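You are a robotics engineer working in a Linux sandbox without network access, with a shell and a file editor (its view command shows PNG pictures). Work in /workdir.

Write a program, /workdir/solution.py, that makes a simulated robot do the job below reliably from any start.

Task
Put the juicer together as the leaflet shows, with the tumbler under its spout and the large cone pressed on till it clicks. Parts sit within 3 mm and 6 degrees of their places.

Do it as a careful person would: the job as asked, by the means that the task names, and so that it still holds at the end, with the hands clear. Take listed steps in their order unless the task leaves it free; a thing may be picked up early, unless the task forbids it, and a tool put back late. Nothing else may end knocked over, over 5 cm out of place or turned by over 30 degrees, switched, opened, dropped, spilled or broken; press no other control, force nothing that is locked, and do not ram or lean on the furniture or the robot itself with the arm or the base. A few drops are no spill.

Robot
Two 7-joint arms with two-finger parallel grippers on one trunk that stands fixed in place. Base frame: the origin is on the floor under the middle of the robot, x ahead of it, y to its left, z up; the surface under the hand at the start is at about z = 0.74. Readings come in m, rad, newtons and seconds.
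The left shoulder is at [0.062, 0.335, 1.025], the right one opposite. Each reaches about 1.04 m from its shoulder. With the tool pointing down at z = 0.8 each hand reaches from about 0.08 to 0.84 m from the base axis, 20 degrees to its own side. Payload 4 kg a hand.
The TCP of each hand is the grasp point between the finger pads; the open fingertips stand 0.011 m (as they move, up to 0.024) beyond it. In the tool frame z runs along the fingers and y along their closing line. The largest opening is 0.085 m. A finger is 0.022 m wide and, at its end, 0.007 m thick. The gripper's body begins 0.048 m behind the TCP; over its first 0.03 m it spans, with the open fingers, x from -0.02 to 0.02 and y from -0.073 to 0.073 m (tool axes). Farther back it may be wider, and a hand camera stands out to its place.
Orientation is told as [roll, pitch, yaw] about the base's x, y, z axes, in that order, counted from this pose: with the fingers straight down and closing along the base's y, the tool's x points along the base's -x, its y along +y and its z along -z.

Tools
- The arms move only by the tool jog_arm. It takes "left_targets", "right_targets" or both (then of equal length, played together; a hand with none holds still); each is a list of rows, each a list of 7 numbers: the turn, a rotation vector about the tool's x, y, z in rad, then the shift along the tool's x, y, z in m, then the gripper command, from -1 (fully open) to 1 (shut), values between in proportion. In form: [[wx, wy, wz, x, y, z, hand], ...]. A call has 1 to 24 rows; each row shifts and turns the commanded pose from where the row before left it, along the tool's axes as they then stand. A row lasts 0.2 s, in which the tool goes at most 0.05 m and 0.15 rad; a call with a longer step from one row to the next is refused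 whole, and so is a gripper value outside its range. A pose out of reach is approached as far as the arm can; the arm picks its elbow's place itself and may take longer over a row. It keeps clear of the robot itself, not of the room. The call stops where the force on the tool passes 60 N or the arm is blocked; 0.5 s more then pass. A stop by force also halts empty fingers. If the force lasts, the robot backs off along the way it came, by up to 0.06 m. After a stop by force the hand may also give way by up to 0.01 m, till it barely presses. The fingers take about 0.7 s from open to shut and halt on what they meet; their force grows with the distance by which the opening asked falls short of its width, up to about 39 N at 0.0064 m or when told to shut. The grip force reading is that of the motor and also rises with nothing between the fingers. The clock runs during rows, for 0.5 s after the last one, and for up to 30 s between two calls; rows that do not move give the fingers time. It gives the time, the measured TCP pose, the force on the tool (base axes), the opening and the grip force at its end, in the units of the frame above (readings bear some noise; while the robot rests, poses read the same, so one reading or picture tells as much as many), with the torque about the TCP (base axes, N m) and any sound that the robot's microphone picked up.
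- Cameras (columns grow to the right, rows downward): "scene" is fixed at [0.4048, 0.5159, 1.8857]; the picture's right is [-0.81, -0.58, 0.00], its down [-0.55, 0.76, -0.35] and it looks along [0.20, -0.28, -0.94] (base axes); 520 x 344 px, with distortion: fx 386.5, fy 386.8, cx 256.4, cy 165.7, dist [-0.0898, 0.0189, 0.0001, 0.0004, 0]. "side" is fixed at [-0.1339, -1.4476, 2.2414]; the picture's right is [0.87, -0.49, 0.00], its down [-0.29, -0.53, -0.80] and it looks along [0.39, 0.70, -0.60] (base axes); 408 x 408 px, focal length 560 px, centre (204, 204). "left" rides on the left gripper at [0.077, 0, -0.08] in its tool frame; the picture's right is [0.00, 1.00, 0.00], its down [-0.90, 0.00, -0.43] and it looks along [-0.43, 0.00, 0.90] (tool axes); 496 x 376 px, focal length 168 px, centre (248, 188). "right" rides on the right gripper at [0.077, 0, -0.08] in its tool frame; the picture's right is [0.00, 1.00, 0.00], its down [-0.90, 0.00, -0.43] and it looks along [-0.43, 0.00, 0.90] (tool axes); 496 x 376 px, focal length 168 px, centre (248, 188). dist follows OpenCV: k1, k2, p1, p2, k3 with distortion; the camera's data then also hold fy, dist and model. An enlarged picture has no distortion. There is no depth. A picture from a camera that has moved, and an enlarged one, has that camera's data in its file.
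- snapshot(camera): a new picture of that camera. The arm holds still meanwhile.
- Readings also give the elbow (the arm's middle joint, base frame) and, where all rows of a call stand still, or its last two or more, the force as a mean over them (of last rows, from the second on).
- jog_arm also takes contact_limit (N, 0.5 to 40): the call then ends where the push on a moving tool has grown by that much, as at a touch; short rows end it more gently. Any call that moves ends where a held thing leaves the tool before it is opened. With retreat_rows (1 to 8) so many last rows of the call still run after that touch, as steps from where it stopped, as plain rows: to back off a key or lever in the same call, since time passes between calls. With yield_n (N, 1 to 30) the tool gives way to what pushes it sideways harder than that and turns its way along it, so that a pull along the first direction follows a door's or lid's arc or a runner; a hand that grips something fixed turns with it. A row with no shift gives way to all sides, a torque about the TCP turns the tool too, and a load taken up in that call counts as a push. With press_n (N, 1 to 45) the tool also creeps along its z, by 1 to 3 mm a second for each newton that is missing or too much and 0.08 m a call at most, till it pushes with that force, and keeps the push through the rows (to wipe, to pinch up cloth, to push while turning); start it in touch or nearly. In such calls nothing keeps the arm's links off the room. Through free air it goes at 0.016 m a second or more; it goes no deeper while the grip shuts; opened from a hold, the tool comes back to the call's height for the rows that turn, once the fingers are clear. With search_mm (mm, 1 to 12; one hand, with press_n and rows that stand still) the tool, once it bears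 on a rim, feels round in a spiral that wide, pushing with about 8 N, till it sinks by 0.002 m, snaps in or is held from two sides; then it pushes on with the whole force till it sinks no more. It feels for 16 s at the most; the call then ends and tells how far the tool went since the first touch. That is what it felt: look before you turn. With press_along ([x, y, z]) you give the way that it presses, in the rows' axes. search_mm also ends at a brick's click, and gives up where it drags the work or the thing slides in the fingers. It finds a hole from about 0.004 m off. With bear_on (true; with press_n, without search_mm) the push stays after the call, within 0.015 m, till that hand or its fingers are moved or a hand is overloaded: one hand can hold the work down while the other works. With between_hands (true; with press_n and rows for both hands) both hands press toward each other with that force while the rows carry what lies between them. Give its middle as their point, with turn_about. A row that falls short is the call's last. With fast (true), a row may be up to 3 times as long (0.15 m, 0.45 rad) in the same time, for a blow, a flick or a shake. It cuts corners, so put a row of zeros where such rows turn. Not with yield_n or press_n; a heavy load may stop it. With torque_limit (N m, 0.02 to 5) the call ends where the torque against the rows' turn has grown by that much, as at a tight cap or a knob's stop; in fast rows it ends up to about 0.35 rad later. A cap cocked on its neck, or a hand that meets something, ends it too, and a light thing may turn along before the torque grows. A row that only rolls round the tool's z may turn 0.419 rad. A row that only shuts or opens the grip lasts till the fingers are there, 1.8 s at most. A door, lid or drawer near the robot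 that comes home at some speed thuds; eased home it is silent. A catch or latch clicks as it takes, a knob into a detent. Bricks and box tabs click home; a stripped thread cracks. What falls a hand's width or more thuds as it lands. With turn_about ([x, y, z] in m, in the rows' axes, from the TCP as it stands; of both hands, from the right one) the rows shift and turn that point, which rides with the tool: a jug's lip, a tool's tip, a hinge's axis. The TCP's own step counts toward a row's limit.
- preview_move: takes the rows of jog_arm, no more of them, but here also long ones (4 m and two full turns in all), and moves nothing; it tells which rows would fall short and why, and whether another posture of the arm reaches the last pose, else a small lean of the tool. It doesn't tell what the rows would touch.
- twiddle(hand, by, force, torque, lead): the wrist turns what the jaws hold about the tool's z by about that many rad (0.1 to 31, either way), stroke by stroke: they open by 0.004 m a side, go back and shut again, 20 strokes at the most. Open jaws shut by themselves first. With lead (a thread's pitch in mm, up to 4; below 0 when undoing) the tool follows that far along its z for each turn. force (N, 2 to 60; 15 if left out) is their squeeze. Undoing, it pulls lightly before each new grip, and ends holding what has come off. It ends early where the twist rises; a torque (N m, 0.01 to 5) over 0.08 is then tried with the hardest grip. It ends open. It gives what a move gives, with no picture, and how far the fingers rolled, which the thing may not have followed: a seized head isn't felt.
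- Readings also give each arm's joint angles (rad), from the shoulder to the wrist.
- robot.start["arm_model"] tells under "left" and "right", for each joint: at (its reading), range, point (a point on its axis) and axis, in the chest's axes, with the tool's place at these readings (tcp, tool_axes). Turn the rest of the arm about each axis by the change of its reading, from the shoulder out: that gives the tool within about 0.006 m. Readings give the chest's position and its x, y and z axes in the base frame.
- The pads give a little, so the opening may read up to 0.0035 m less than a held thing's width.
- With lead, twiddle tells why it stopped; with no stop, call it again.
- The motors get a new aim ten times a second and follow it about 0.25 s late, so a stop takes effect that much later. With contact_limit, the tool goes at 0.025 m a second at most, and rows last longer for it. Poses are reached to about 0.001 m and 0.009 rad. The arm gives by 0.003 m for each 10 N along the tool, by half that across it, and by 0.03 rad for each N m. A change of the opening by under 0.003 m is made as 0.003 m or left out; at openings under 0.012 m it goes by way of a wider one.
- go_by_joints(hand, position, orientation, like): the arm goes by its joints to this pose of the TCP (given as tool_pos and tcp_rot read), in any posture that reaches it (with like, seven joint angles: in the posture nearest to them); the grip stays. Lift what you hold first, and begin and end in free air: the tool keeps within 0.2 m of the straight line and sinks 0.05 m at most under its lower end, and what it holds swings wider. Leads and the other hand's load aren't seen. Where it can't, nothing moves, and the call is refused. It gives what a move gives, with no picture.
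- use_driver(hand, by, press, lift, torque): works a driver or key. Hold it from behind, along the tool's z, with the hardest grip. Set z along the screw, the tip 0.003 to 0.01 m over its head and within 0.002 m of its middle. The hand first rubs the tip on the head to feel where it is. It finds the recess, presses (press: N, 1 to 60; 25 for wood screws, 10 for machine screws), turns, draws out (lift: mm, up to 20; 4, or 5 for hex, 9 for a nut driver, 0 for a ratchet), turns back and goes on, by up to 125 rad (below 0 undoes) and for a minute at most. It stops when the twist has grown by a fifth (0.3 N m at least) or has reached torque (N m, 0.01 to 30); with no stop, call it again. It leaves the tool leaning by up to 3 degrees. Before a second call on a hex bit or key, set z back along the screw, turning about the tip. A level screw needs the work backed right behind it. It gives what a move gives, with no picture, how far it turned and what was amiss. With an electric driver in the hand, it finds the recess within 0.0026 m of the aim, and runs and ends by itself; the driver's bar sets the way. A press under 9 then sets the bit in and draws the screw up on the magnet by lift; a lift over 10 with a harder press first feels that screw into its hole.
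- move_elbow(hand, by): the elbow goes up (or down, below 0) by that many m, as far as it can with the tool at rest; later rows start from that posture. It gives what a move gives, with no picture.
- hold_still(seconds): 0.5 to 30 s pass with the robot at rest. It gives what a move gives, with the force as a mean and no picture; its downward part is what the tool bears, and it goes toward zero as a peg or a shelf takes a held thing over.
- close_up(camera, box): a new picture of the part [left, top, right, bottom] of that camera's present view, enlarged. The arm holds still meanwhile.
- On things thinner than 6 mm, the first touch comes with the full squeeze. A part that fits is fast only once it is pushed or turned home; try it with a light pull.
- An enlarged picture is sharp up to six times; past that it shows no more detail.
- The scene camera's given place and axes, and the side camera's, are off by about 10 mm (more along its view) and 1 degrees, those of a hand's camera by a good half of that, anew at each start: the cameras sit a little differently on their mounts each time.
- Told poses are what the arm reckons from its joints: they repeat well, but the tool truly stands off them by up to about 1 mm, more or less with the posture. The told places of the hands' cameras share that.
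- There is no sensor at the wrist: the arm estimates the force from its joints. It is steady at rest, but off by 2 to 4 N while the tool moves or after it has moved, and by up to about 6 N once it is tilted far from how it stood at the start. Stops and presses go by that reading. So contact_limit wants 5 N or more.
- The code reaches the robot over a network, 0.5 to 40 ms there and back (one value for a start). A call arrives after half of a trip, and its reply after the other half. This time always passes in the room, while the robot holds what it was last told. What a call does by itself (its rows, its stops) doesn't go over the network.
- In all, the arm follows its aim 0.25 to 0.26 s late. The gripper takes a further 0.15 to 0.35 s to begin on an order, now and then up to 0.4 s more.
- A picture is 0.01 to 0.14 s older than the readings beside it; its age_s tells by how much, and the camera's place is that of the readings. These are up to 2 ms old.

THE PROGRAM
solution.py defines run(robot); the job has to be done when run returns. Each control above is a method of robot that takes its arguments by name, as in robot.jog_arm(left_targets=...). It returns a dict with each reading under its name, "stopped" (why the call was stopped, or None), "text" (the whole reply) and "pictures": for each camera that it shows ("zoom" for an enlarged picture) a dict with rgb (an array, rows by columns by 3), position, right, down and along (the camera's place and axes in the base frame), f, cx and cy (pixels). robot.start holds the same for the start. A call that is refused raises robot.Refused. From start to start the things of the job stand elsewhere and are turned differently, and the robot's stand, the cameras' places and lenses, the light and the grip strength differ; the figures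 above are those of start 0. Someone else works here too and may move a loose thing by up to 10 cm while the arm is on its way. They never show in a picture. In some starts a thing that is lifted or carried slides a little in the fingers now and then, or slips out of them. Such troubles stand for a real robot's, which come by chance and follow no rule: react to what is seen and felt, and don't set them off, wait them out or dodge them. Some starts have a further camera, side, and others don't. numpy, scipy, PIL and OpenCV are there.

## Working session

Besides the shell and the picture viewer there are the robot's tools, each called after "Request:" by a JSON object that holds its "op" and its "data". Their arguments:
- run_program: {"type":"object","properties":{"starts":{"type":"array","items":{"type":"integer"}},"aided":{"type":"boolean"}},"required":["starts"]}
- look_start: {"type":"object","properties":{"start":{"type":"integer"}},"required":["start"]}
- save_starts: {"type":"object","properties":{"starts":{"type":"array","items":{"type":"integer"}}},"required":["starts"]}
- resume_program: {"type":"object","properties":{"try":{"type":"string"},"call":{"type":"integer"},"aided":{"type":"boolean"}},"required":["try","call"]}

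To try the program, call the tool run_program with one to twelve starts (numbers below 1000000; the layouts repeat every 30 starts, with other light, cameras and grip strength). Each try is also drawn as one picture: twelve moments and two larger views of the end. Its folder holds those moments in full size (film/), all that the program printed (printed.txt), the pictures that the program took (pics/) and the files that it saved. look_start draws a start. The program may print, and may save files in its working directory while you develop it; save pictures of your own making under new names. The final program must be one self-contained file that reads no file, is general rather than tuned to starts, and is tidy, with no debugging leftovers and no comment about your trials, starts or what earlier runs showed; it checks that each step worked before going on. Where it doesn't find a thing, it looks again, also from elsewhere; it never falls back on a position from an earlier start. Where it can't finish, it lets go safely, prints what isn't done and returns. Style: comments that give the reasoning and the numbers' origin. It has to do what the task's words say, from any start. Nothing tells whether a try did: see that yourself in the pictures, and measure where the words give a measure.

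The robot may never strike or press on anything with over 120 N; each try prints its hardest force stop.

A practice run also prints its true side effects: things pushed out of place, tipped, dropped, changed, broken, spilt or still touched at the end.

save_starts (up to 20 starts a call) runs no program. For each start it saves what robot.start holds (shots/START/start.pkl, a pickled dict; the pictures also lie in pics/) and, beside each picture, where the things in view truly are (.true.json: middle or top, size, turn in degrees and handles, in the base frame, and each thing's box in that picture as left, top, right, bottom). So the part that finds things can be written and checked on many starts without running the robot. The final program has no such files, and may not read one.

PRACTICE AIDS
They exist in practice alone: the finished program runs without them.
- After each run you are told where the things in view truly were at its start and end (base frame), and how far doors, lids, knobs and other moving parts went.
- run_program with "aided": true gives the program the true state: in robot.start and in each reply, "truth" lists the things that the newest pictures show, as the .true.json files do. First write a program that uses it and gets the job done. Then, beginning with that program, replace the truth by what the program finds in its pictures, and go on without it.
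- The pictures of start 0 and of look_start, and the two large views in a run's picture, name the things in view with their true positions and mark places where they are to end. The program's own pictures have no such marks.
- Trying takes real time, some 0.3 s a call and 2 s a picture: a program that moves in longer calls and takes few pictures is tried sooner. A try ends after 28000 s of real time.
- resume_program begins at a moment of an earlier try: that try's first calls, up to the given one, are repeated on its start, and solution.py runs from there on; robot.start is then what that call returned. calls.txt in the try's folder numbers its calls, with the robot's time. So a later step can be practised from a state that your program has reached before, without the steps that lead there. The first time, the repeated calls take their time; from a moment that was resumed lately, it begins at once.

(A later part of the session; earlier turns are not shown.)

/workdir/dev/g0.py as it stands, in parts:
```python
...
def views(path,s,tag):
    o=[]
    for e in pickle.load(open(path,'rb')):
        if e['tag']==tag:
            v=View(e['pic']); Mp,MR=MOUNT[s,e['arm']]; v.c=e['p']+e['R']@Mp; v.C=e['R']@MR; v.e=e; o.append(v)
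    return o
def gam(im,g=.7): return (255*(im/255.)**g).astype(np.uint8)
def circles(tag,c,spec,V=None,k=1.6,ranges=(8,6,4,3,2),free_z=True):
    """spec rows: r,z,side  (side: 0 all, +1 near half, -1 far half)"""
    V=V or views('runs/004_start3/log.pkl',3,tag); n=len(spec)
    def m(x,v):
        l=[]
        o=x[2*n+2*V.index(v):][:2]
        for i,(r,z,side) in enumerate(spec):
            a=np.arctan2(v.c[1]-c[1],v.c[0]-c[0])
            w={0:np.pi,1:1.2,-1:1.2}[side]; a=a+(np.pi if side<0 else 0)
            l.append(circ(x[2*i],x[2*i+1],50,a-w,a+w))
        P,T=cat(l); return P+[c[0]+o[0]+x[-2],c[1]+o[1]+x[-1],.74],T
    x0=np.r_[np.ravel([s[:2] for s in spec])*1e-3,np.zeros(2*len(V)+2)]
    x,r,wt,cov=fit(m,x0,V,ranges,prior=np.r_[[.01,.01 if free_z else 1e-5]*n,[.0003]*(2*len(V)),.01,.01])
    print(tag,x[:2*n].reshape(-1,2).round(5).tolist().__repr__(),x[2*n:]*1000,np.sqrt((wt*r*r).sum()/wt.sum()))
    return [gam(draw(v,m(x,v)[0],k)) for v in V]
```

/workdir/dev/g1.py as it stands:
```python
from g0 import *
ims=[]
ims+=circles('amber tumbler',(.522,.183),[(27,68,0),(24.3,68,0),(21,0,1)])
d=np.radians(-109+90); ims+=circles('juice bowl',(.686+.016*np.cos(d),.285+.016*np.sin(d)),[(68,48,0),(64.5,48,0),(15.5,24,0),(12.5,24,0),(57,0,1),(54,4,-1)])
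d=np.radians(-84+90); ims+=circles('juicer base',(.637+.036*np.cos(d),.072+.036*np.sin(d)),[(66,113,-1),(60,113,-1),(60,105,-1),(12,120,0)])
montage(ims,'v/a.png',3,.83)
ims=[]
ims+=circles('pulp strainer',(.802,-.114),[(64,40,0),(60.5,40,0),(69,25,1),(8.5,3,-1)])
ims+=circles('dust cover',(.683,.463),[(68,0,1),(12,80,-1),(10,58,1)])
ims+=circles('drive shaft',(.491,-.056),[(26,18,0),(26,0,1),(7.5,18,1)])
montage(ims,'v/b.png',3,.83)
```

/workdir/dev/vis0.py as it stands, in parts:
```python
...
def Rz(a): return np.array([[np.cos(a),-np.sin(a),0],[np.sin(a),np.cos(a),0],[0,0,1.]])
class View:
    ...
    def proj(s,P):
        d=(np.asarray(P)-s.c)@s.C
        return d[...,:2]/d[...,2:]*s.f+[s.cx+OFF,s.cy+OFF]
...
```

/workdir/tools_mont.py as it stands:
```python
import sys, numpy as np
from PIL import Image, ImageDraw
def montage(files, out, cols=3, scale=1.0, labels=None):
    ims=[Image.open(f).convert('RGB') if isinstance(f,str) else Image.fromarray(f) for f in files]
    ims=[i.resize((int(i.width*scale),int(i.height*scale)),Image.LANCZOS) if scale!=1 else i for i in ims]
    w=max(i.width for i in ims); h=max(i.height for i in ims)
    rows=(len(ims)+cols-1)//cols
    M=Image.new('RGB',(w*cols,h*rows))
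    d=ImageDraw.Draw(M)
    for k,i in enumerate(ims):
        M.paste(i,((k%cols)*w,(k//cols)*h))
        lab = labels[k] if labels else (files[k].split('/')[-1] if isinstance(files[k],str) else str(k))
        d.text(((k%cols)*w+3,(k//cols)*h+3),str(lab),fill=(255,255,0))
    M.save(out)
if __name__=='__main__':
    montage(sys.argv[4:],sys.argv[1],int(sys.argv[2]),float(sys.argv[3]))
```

View /workdir/v/a.png

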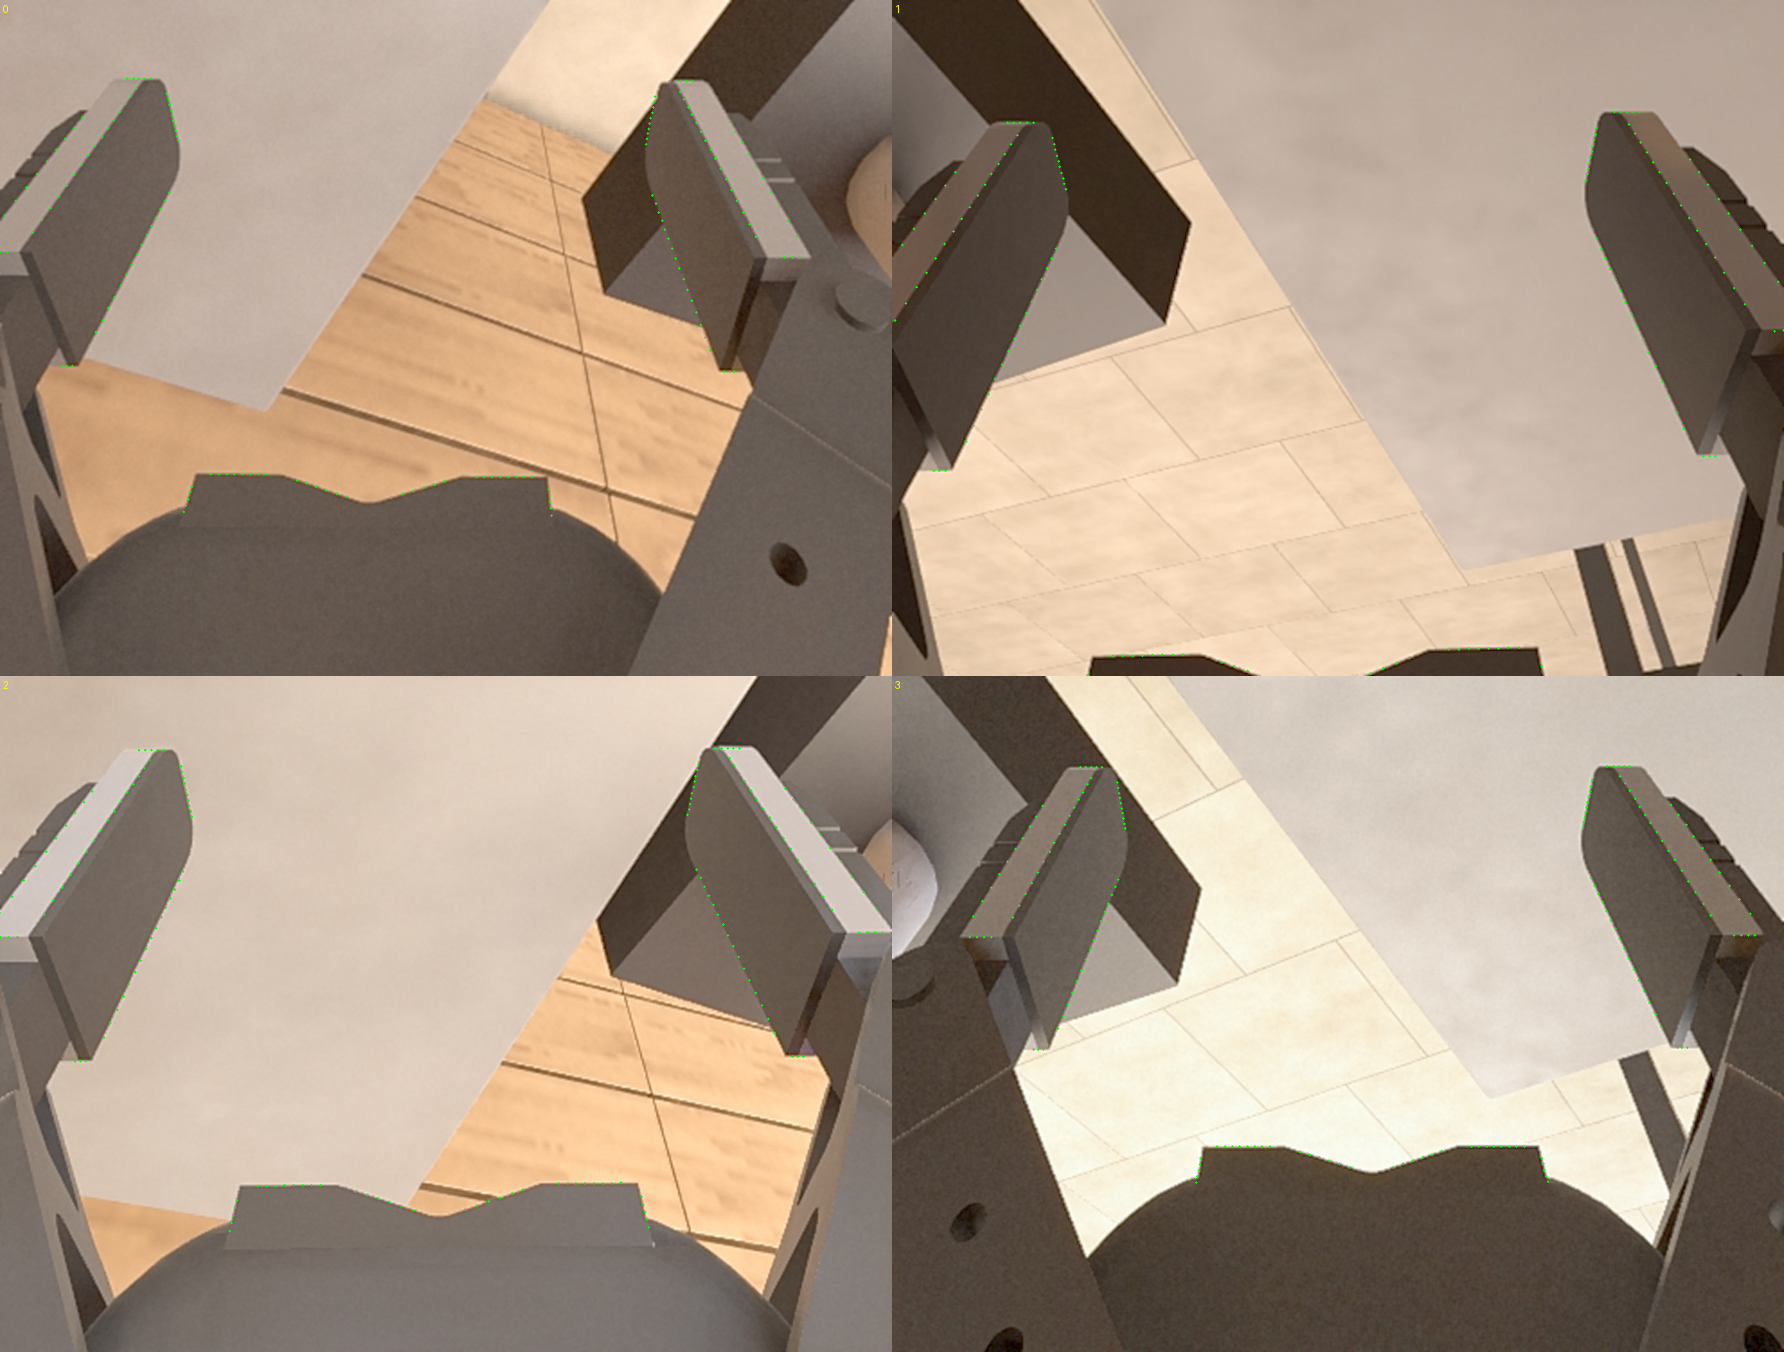

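View /workdir/v/b.png

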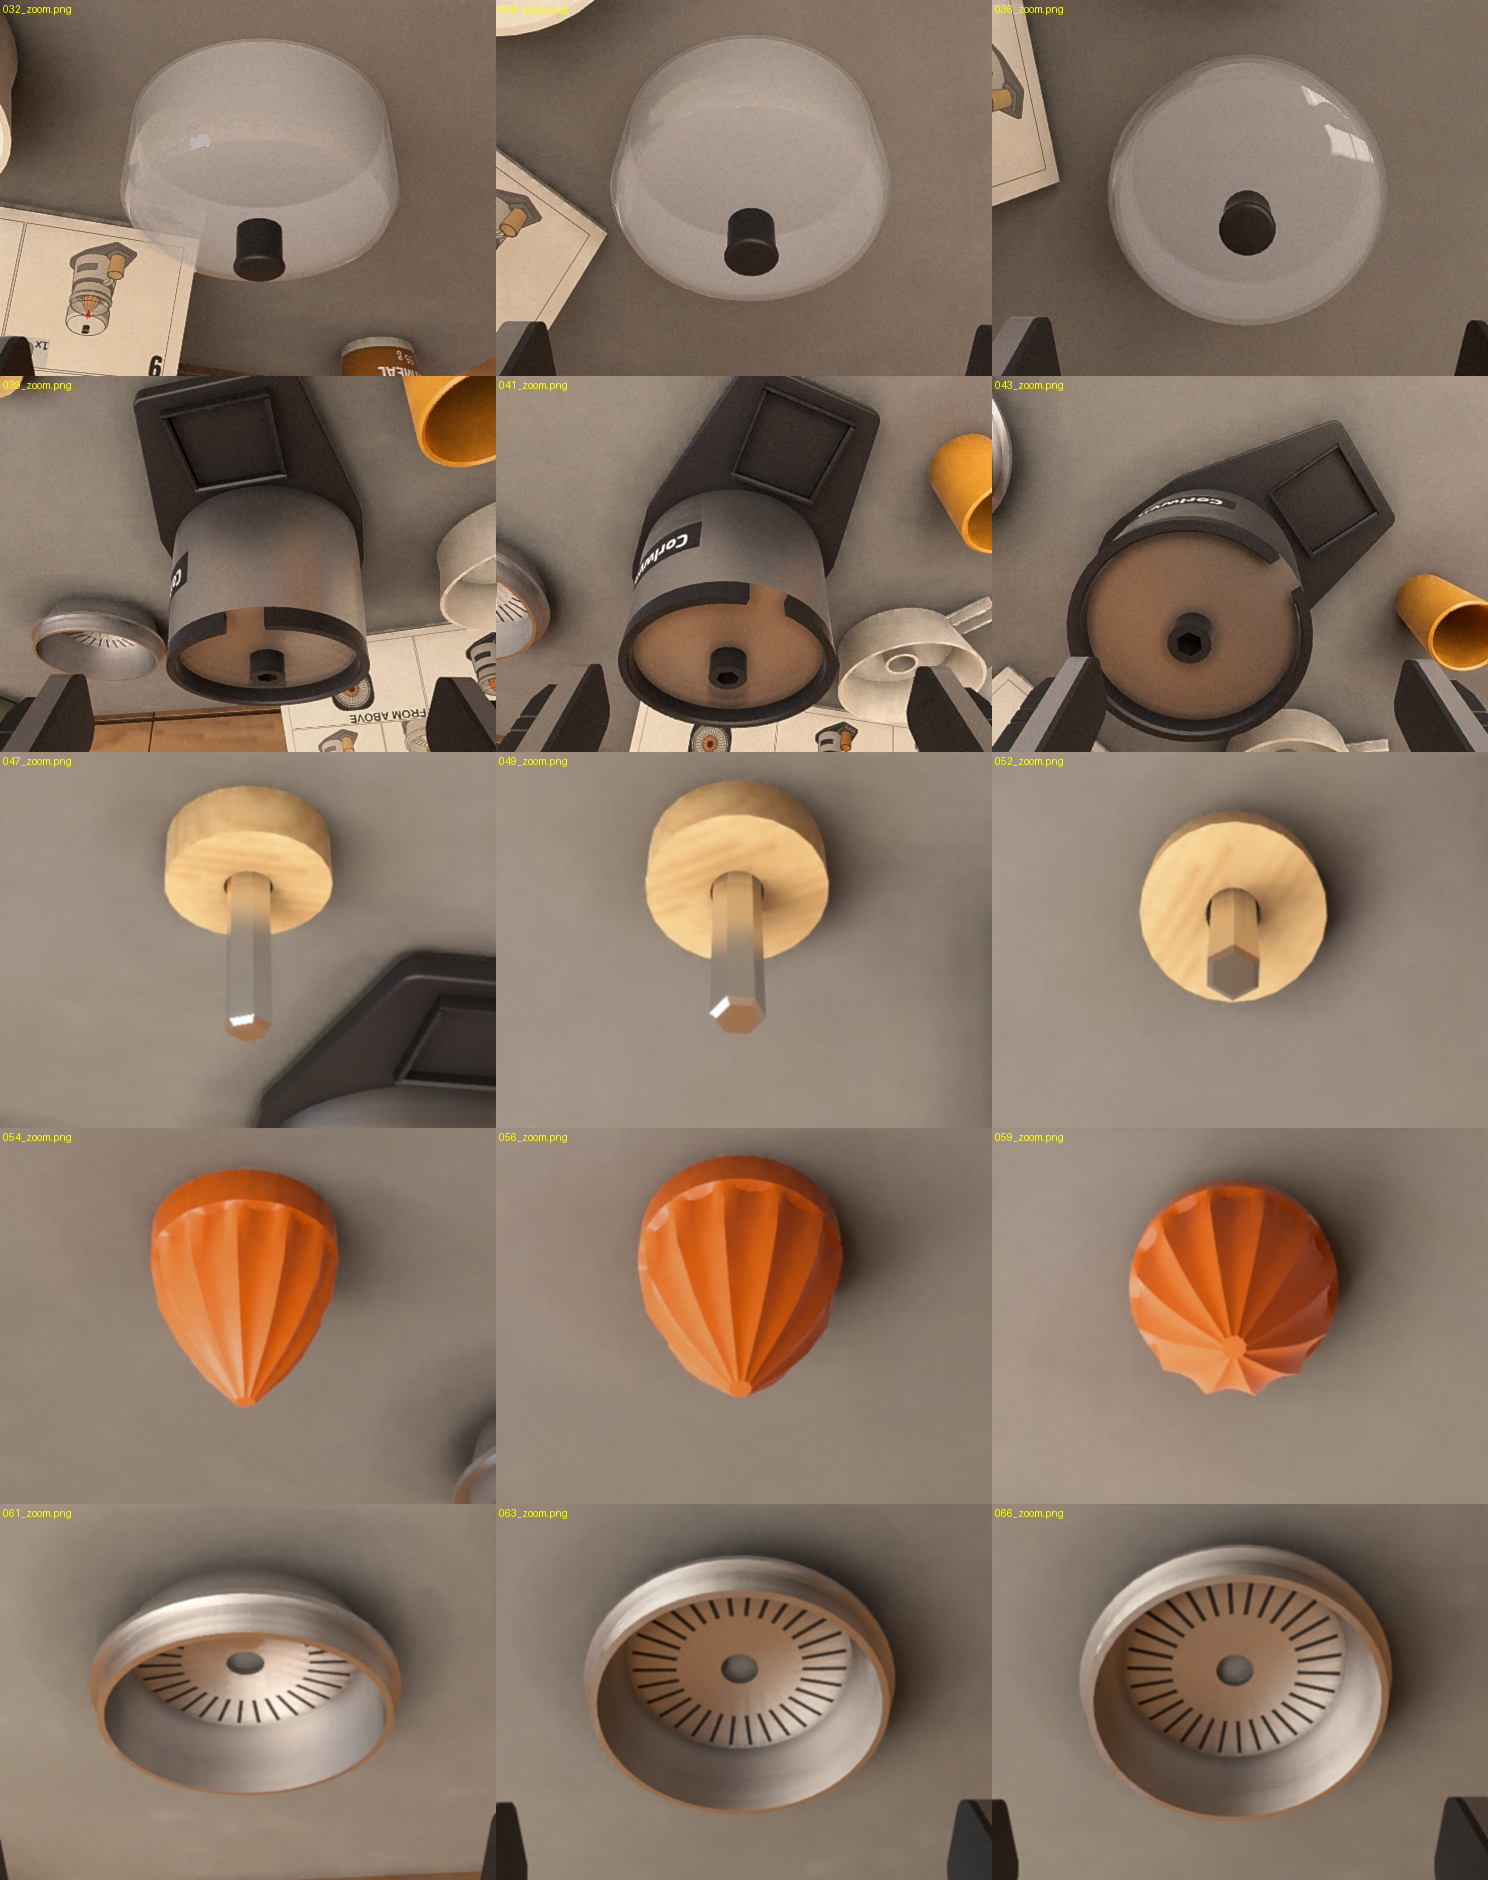

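```bash
cd /workdir; rm -f v/a.png v/b.png; python dev/g1.py
```

```text
amber tumbler [[0.0269, 0.06878], [0.02378, 0.06878], [0.02291, 0.00096]] [-0.0885 -0.1415  0.0816 -0.2211  0.0078  0.3628  0.9214  0.2859] 0.2897520201832709
juice bowl [[0.06787, 0.04905], [0.0647, 0.04896], [0.0165, 0.023], [0.0131, 0.02311], [0.05691, -0.00309], [0.05413, 0.00702]] [-0.33    0.0013  0.4861  0.0194 -0.1558 -0.0201  0.3629  0.7132] 0.5369415410946808
juicer base [[0.06464, 0.11434], [0.0506, 0.12145], [0.0604, 0.10588], [0.01184, 0.12048]] [ 0.1546  0.2039 -0.1725 -0.1423  0.0191 -0.0612  1.3296  0.5103] 0.610024795320708
pulp strainer [[0.06312, 0.03998], [0.06073, 0.04178], [0.06843, 0.0239], [0.00879, 0.00578]] [-0.1706  0.0468  0.2881 -0.1978 -0.1173  0.151   0.2141  0.079 ] 0.7134304922339747
dust cover [[0.06755, 0.0005], [0.01146, 0.07987], [0.0108, 0.05879]] [-0.119   0.3503  0.1915 -0.173  -0.072  -0.1762  0.6611  1.3018] 0.19451153786184186
drive shaft [[0.02588, 0.02014], [0.02563, 0.002], [0.00759, 0.02006]] [-0.2728  0.7816 -0.3702 -0.1602  0.6424 -0.621  -0.6977  0.5068] 0.2586491897009378
```

View /workdir/v/a.png

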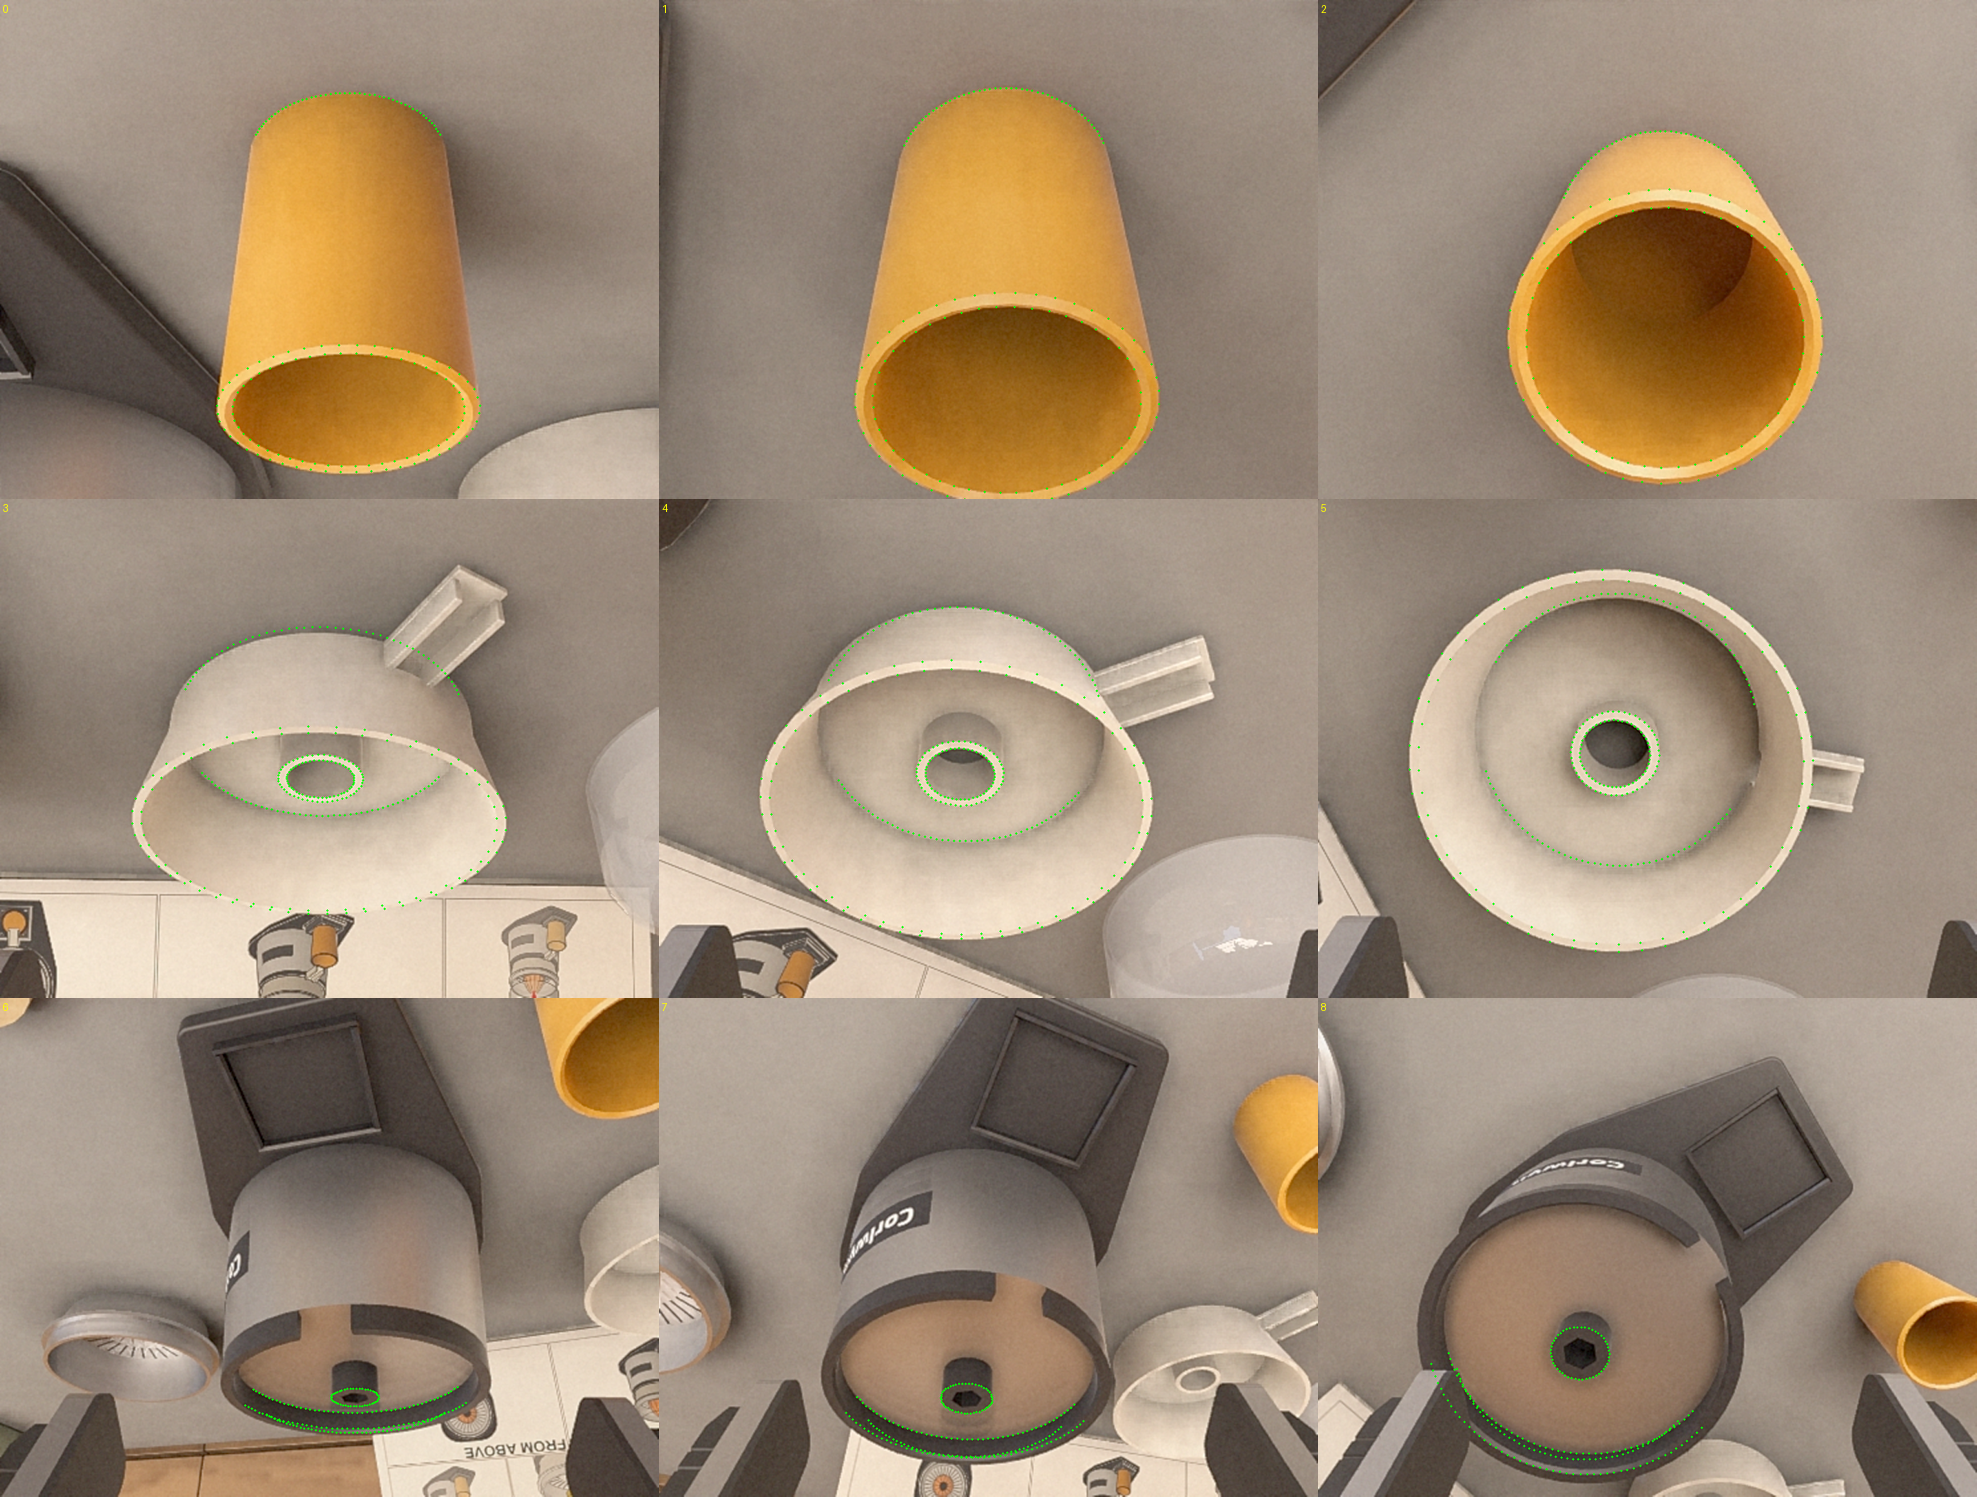

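```bash
cd /workdir; cat > dev/g2.py <<'EOF'
from g0 import *
from scipy.optimize import least_squares
V=views('runs/004_start3/log.pkl',3,'juicer base')
d=np.radians(-84+90); c=np.array([.637+.036*np.cos(d)+.0013,.072+.036*np.sin(d)+.0005,.7407]); R=Rz(np.radians(-174))
def tri(*obs):
    def rr(p): return np.concatenate([V[i].proj(c+R@p)-((np.array(u)-[659*i,998]+.5)/1.328-.5) for i,u in obs])
    q=least_squares(rr,[0,0,.05],x_scale=1e-3); print(q.x*1000,np.abs(q.fun).max())
tri((1,(1017,1012)),(2,(1779,1089)),(0,(215,1050)))
tri((1,(1137,1062)),(2,(1832,1181)),(0,(359,1022)))
tri((1,(1078,1167)),(2,(1744,1240)),(0,(381,1133)))
tri((1,(972,1131)),(2,(1684,1150)),(0,(260,1151)))
tri((1,(996,1273)),(2,(1693,1227)),(0,(301,1305)))
tri((1,(1049,1286)),(2,(1728,1277)),(0,(352,1305)))
tri((1,(994,1302)),(2,(1690,1248)),(0,(300,1341)))
tri((1,(1041,1315)),(2,(1716,1291)),(0,(351,1339)))
def ortho(v,z,x0,x1,y0,y1,s):
    X,Y=np.meshgrid(np.arange(x0,x1,s),np.arange(y1,y0,-s)); P=np.stack([X,Y,0*X+z],-1)*1e-3@R.T+c
    im=gam(cv2.remap(v.rgb,v.proj(P).astype(np.float32),None,cv2.INTER_CUBIC),.55)
    st=10 if s>.1 else 2
    for x in range(x0,x1,st): cv2.putText(im,str(x),(int((x-x0)/s),20),0,.3,(0,255,0)); cv2.line(im,(int((x-x0)/s),0),(int((x-x0)/s),10),(0,255,0))
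    for y in range(y0,y1,st): cv2.putText(im,str(y),(12,int((y1-y)/s)),0,.3,(0,255,0)); cv2.line(im,(0,int((y1-y)/s)),(10,int((y1-y)/s)),(0,255,0))
    return im
montage([ortho(V[2],14,50,170,-60,60,.2),ortho(V[2],120,-16,16,-16,16,32/600),ortho(V[2],113,-75,75,-75,75,.25)],'v/a.png',3)
EOF
python dev/g2.py
```

```text
[139.3009  30.8183  17.7655] 0.48405711452416256
[139.2303 -30.3591  17.5932] 1.632966003250182
[ 80.0842 -30.4432  19.835 ] 1.3845676134778415
[79.1632 30.8533 18.287 ] 1.4079451545726158
[ 64.4337  11.8591 101.9247] 4.142039127210211
[ 66.0432 -11.7484 104.8139] 1.4573756727611737
[ 61.088   11.3162 117.1237] 1.1226821918602354
[ 59.9372  -9.6729 116.9327] 2.1667346527810025
```

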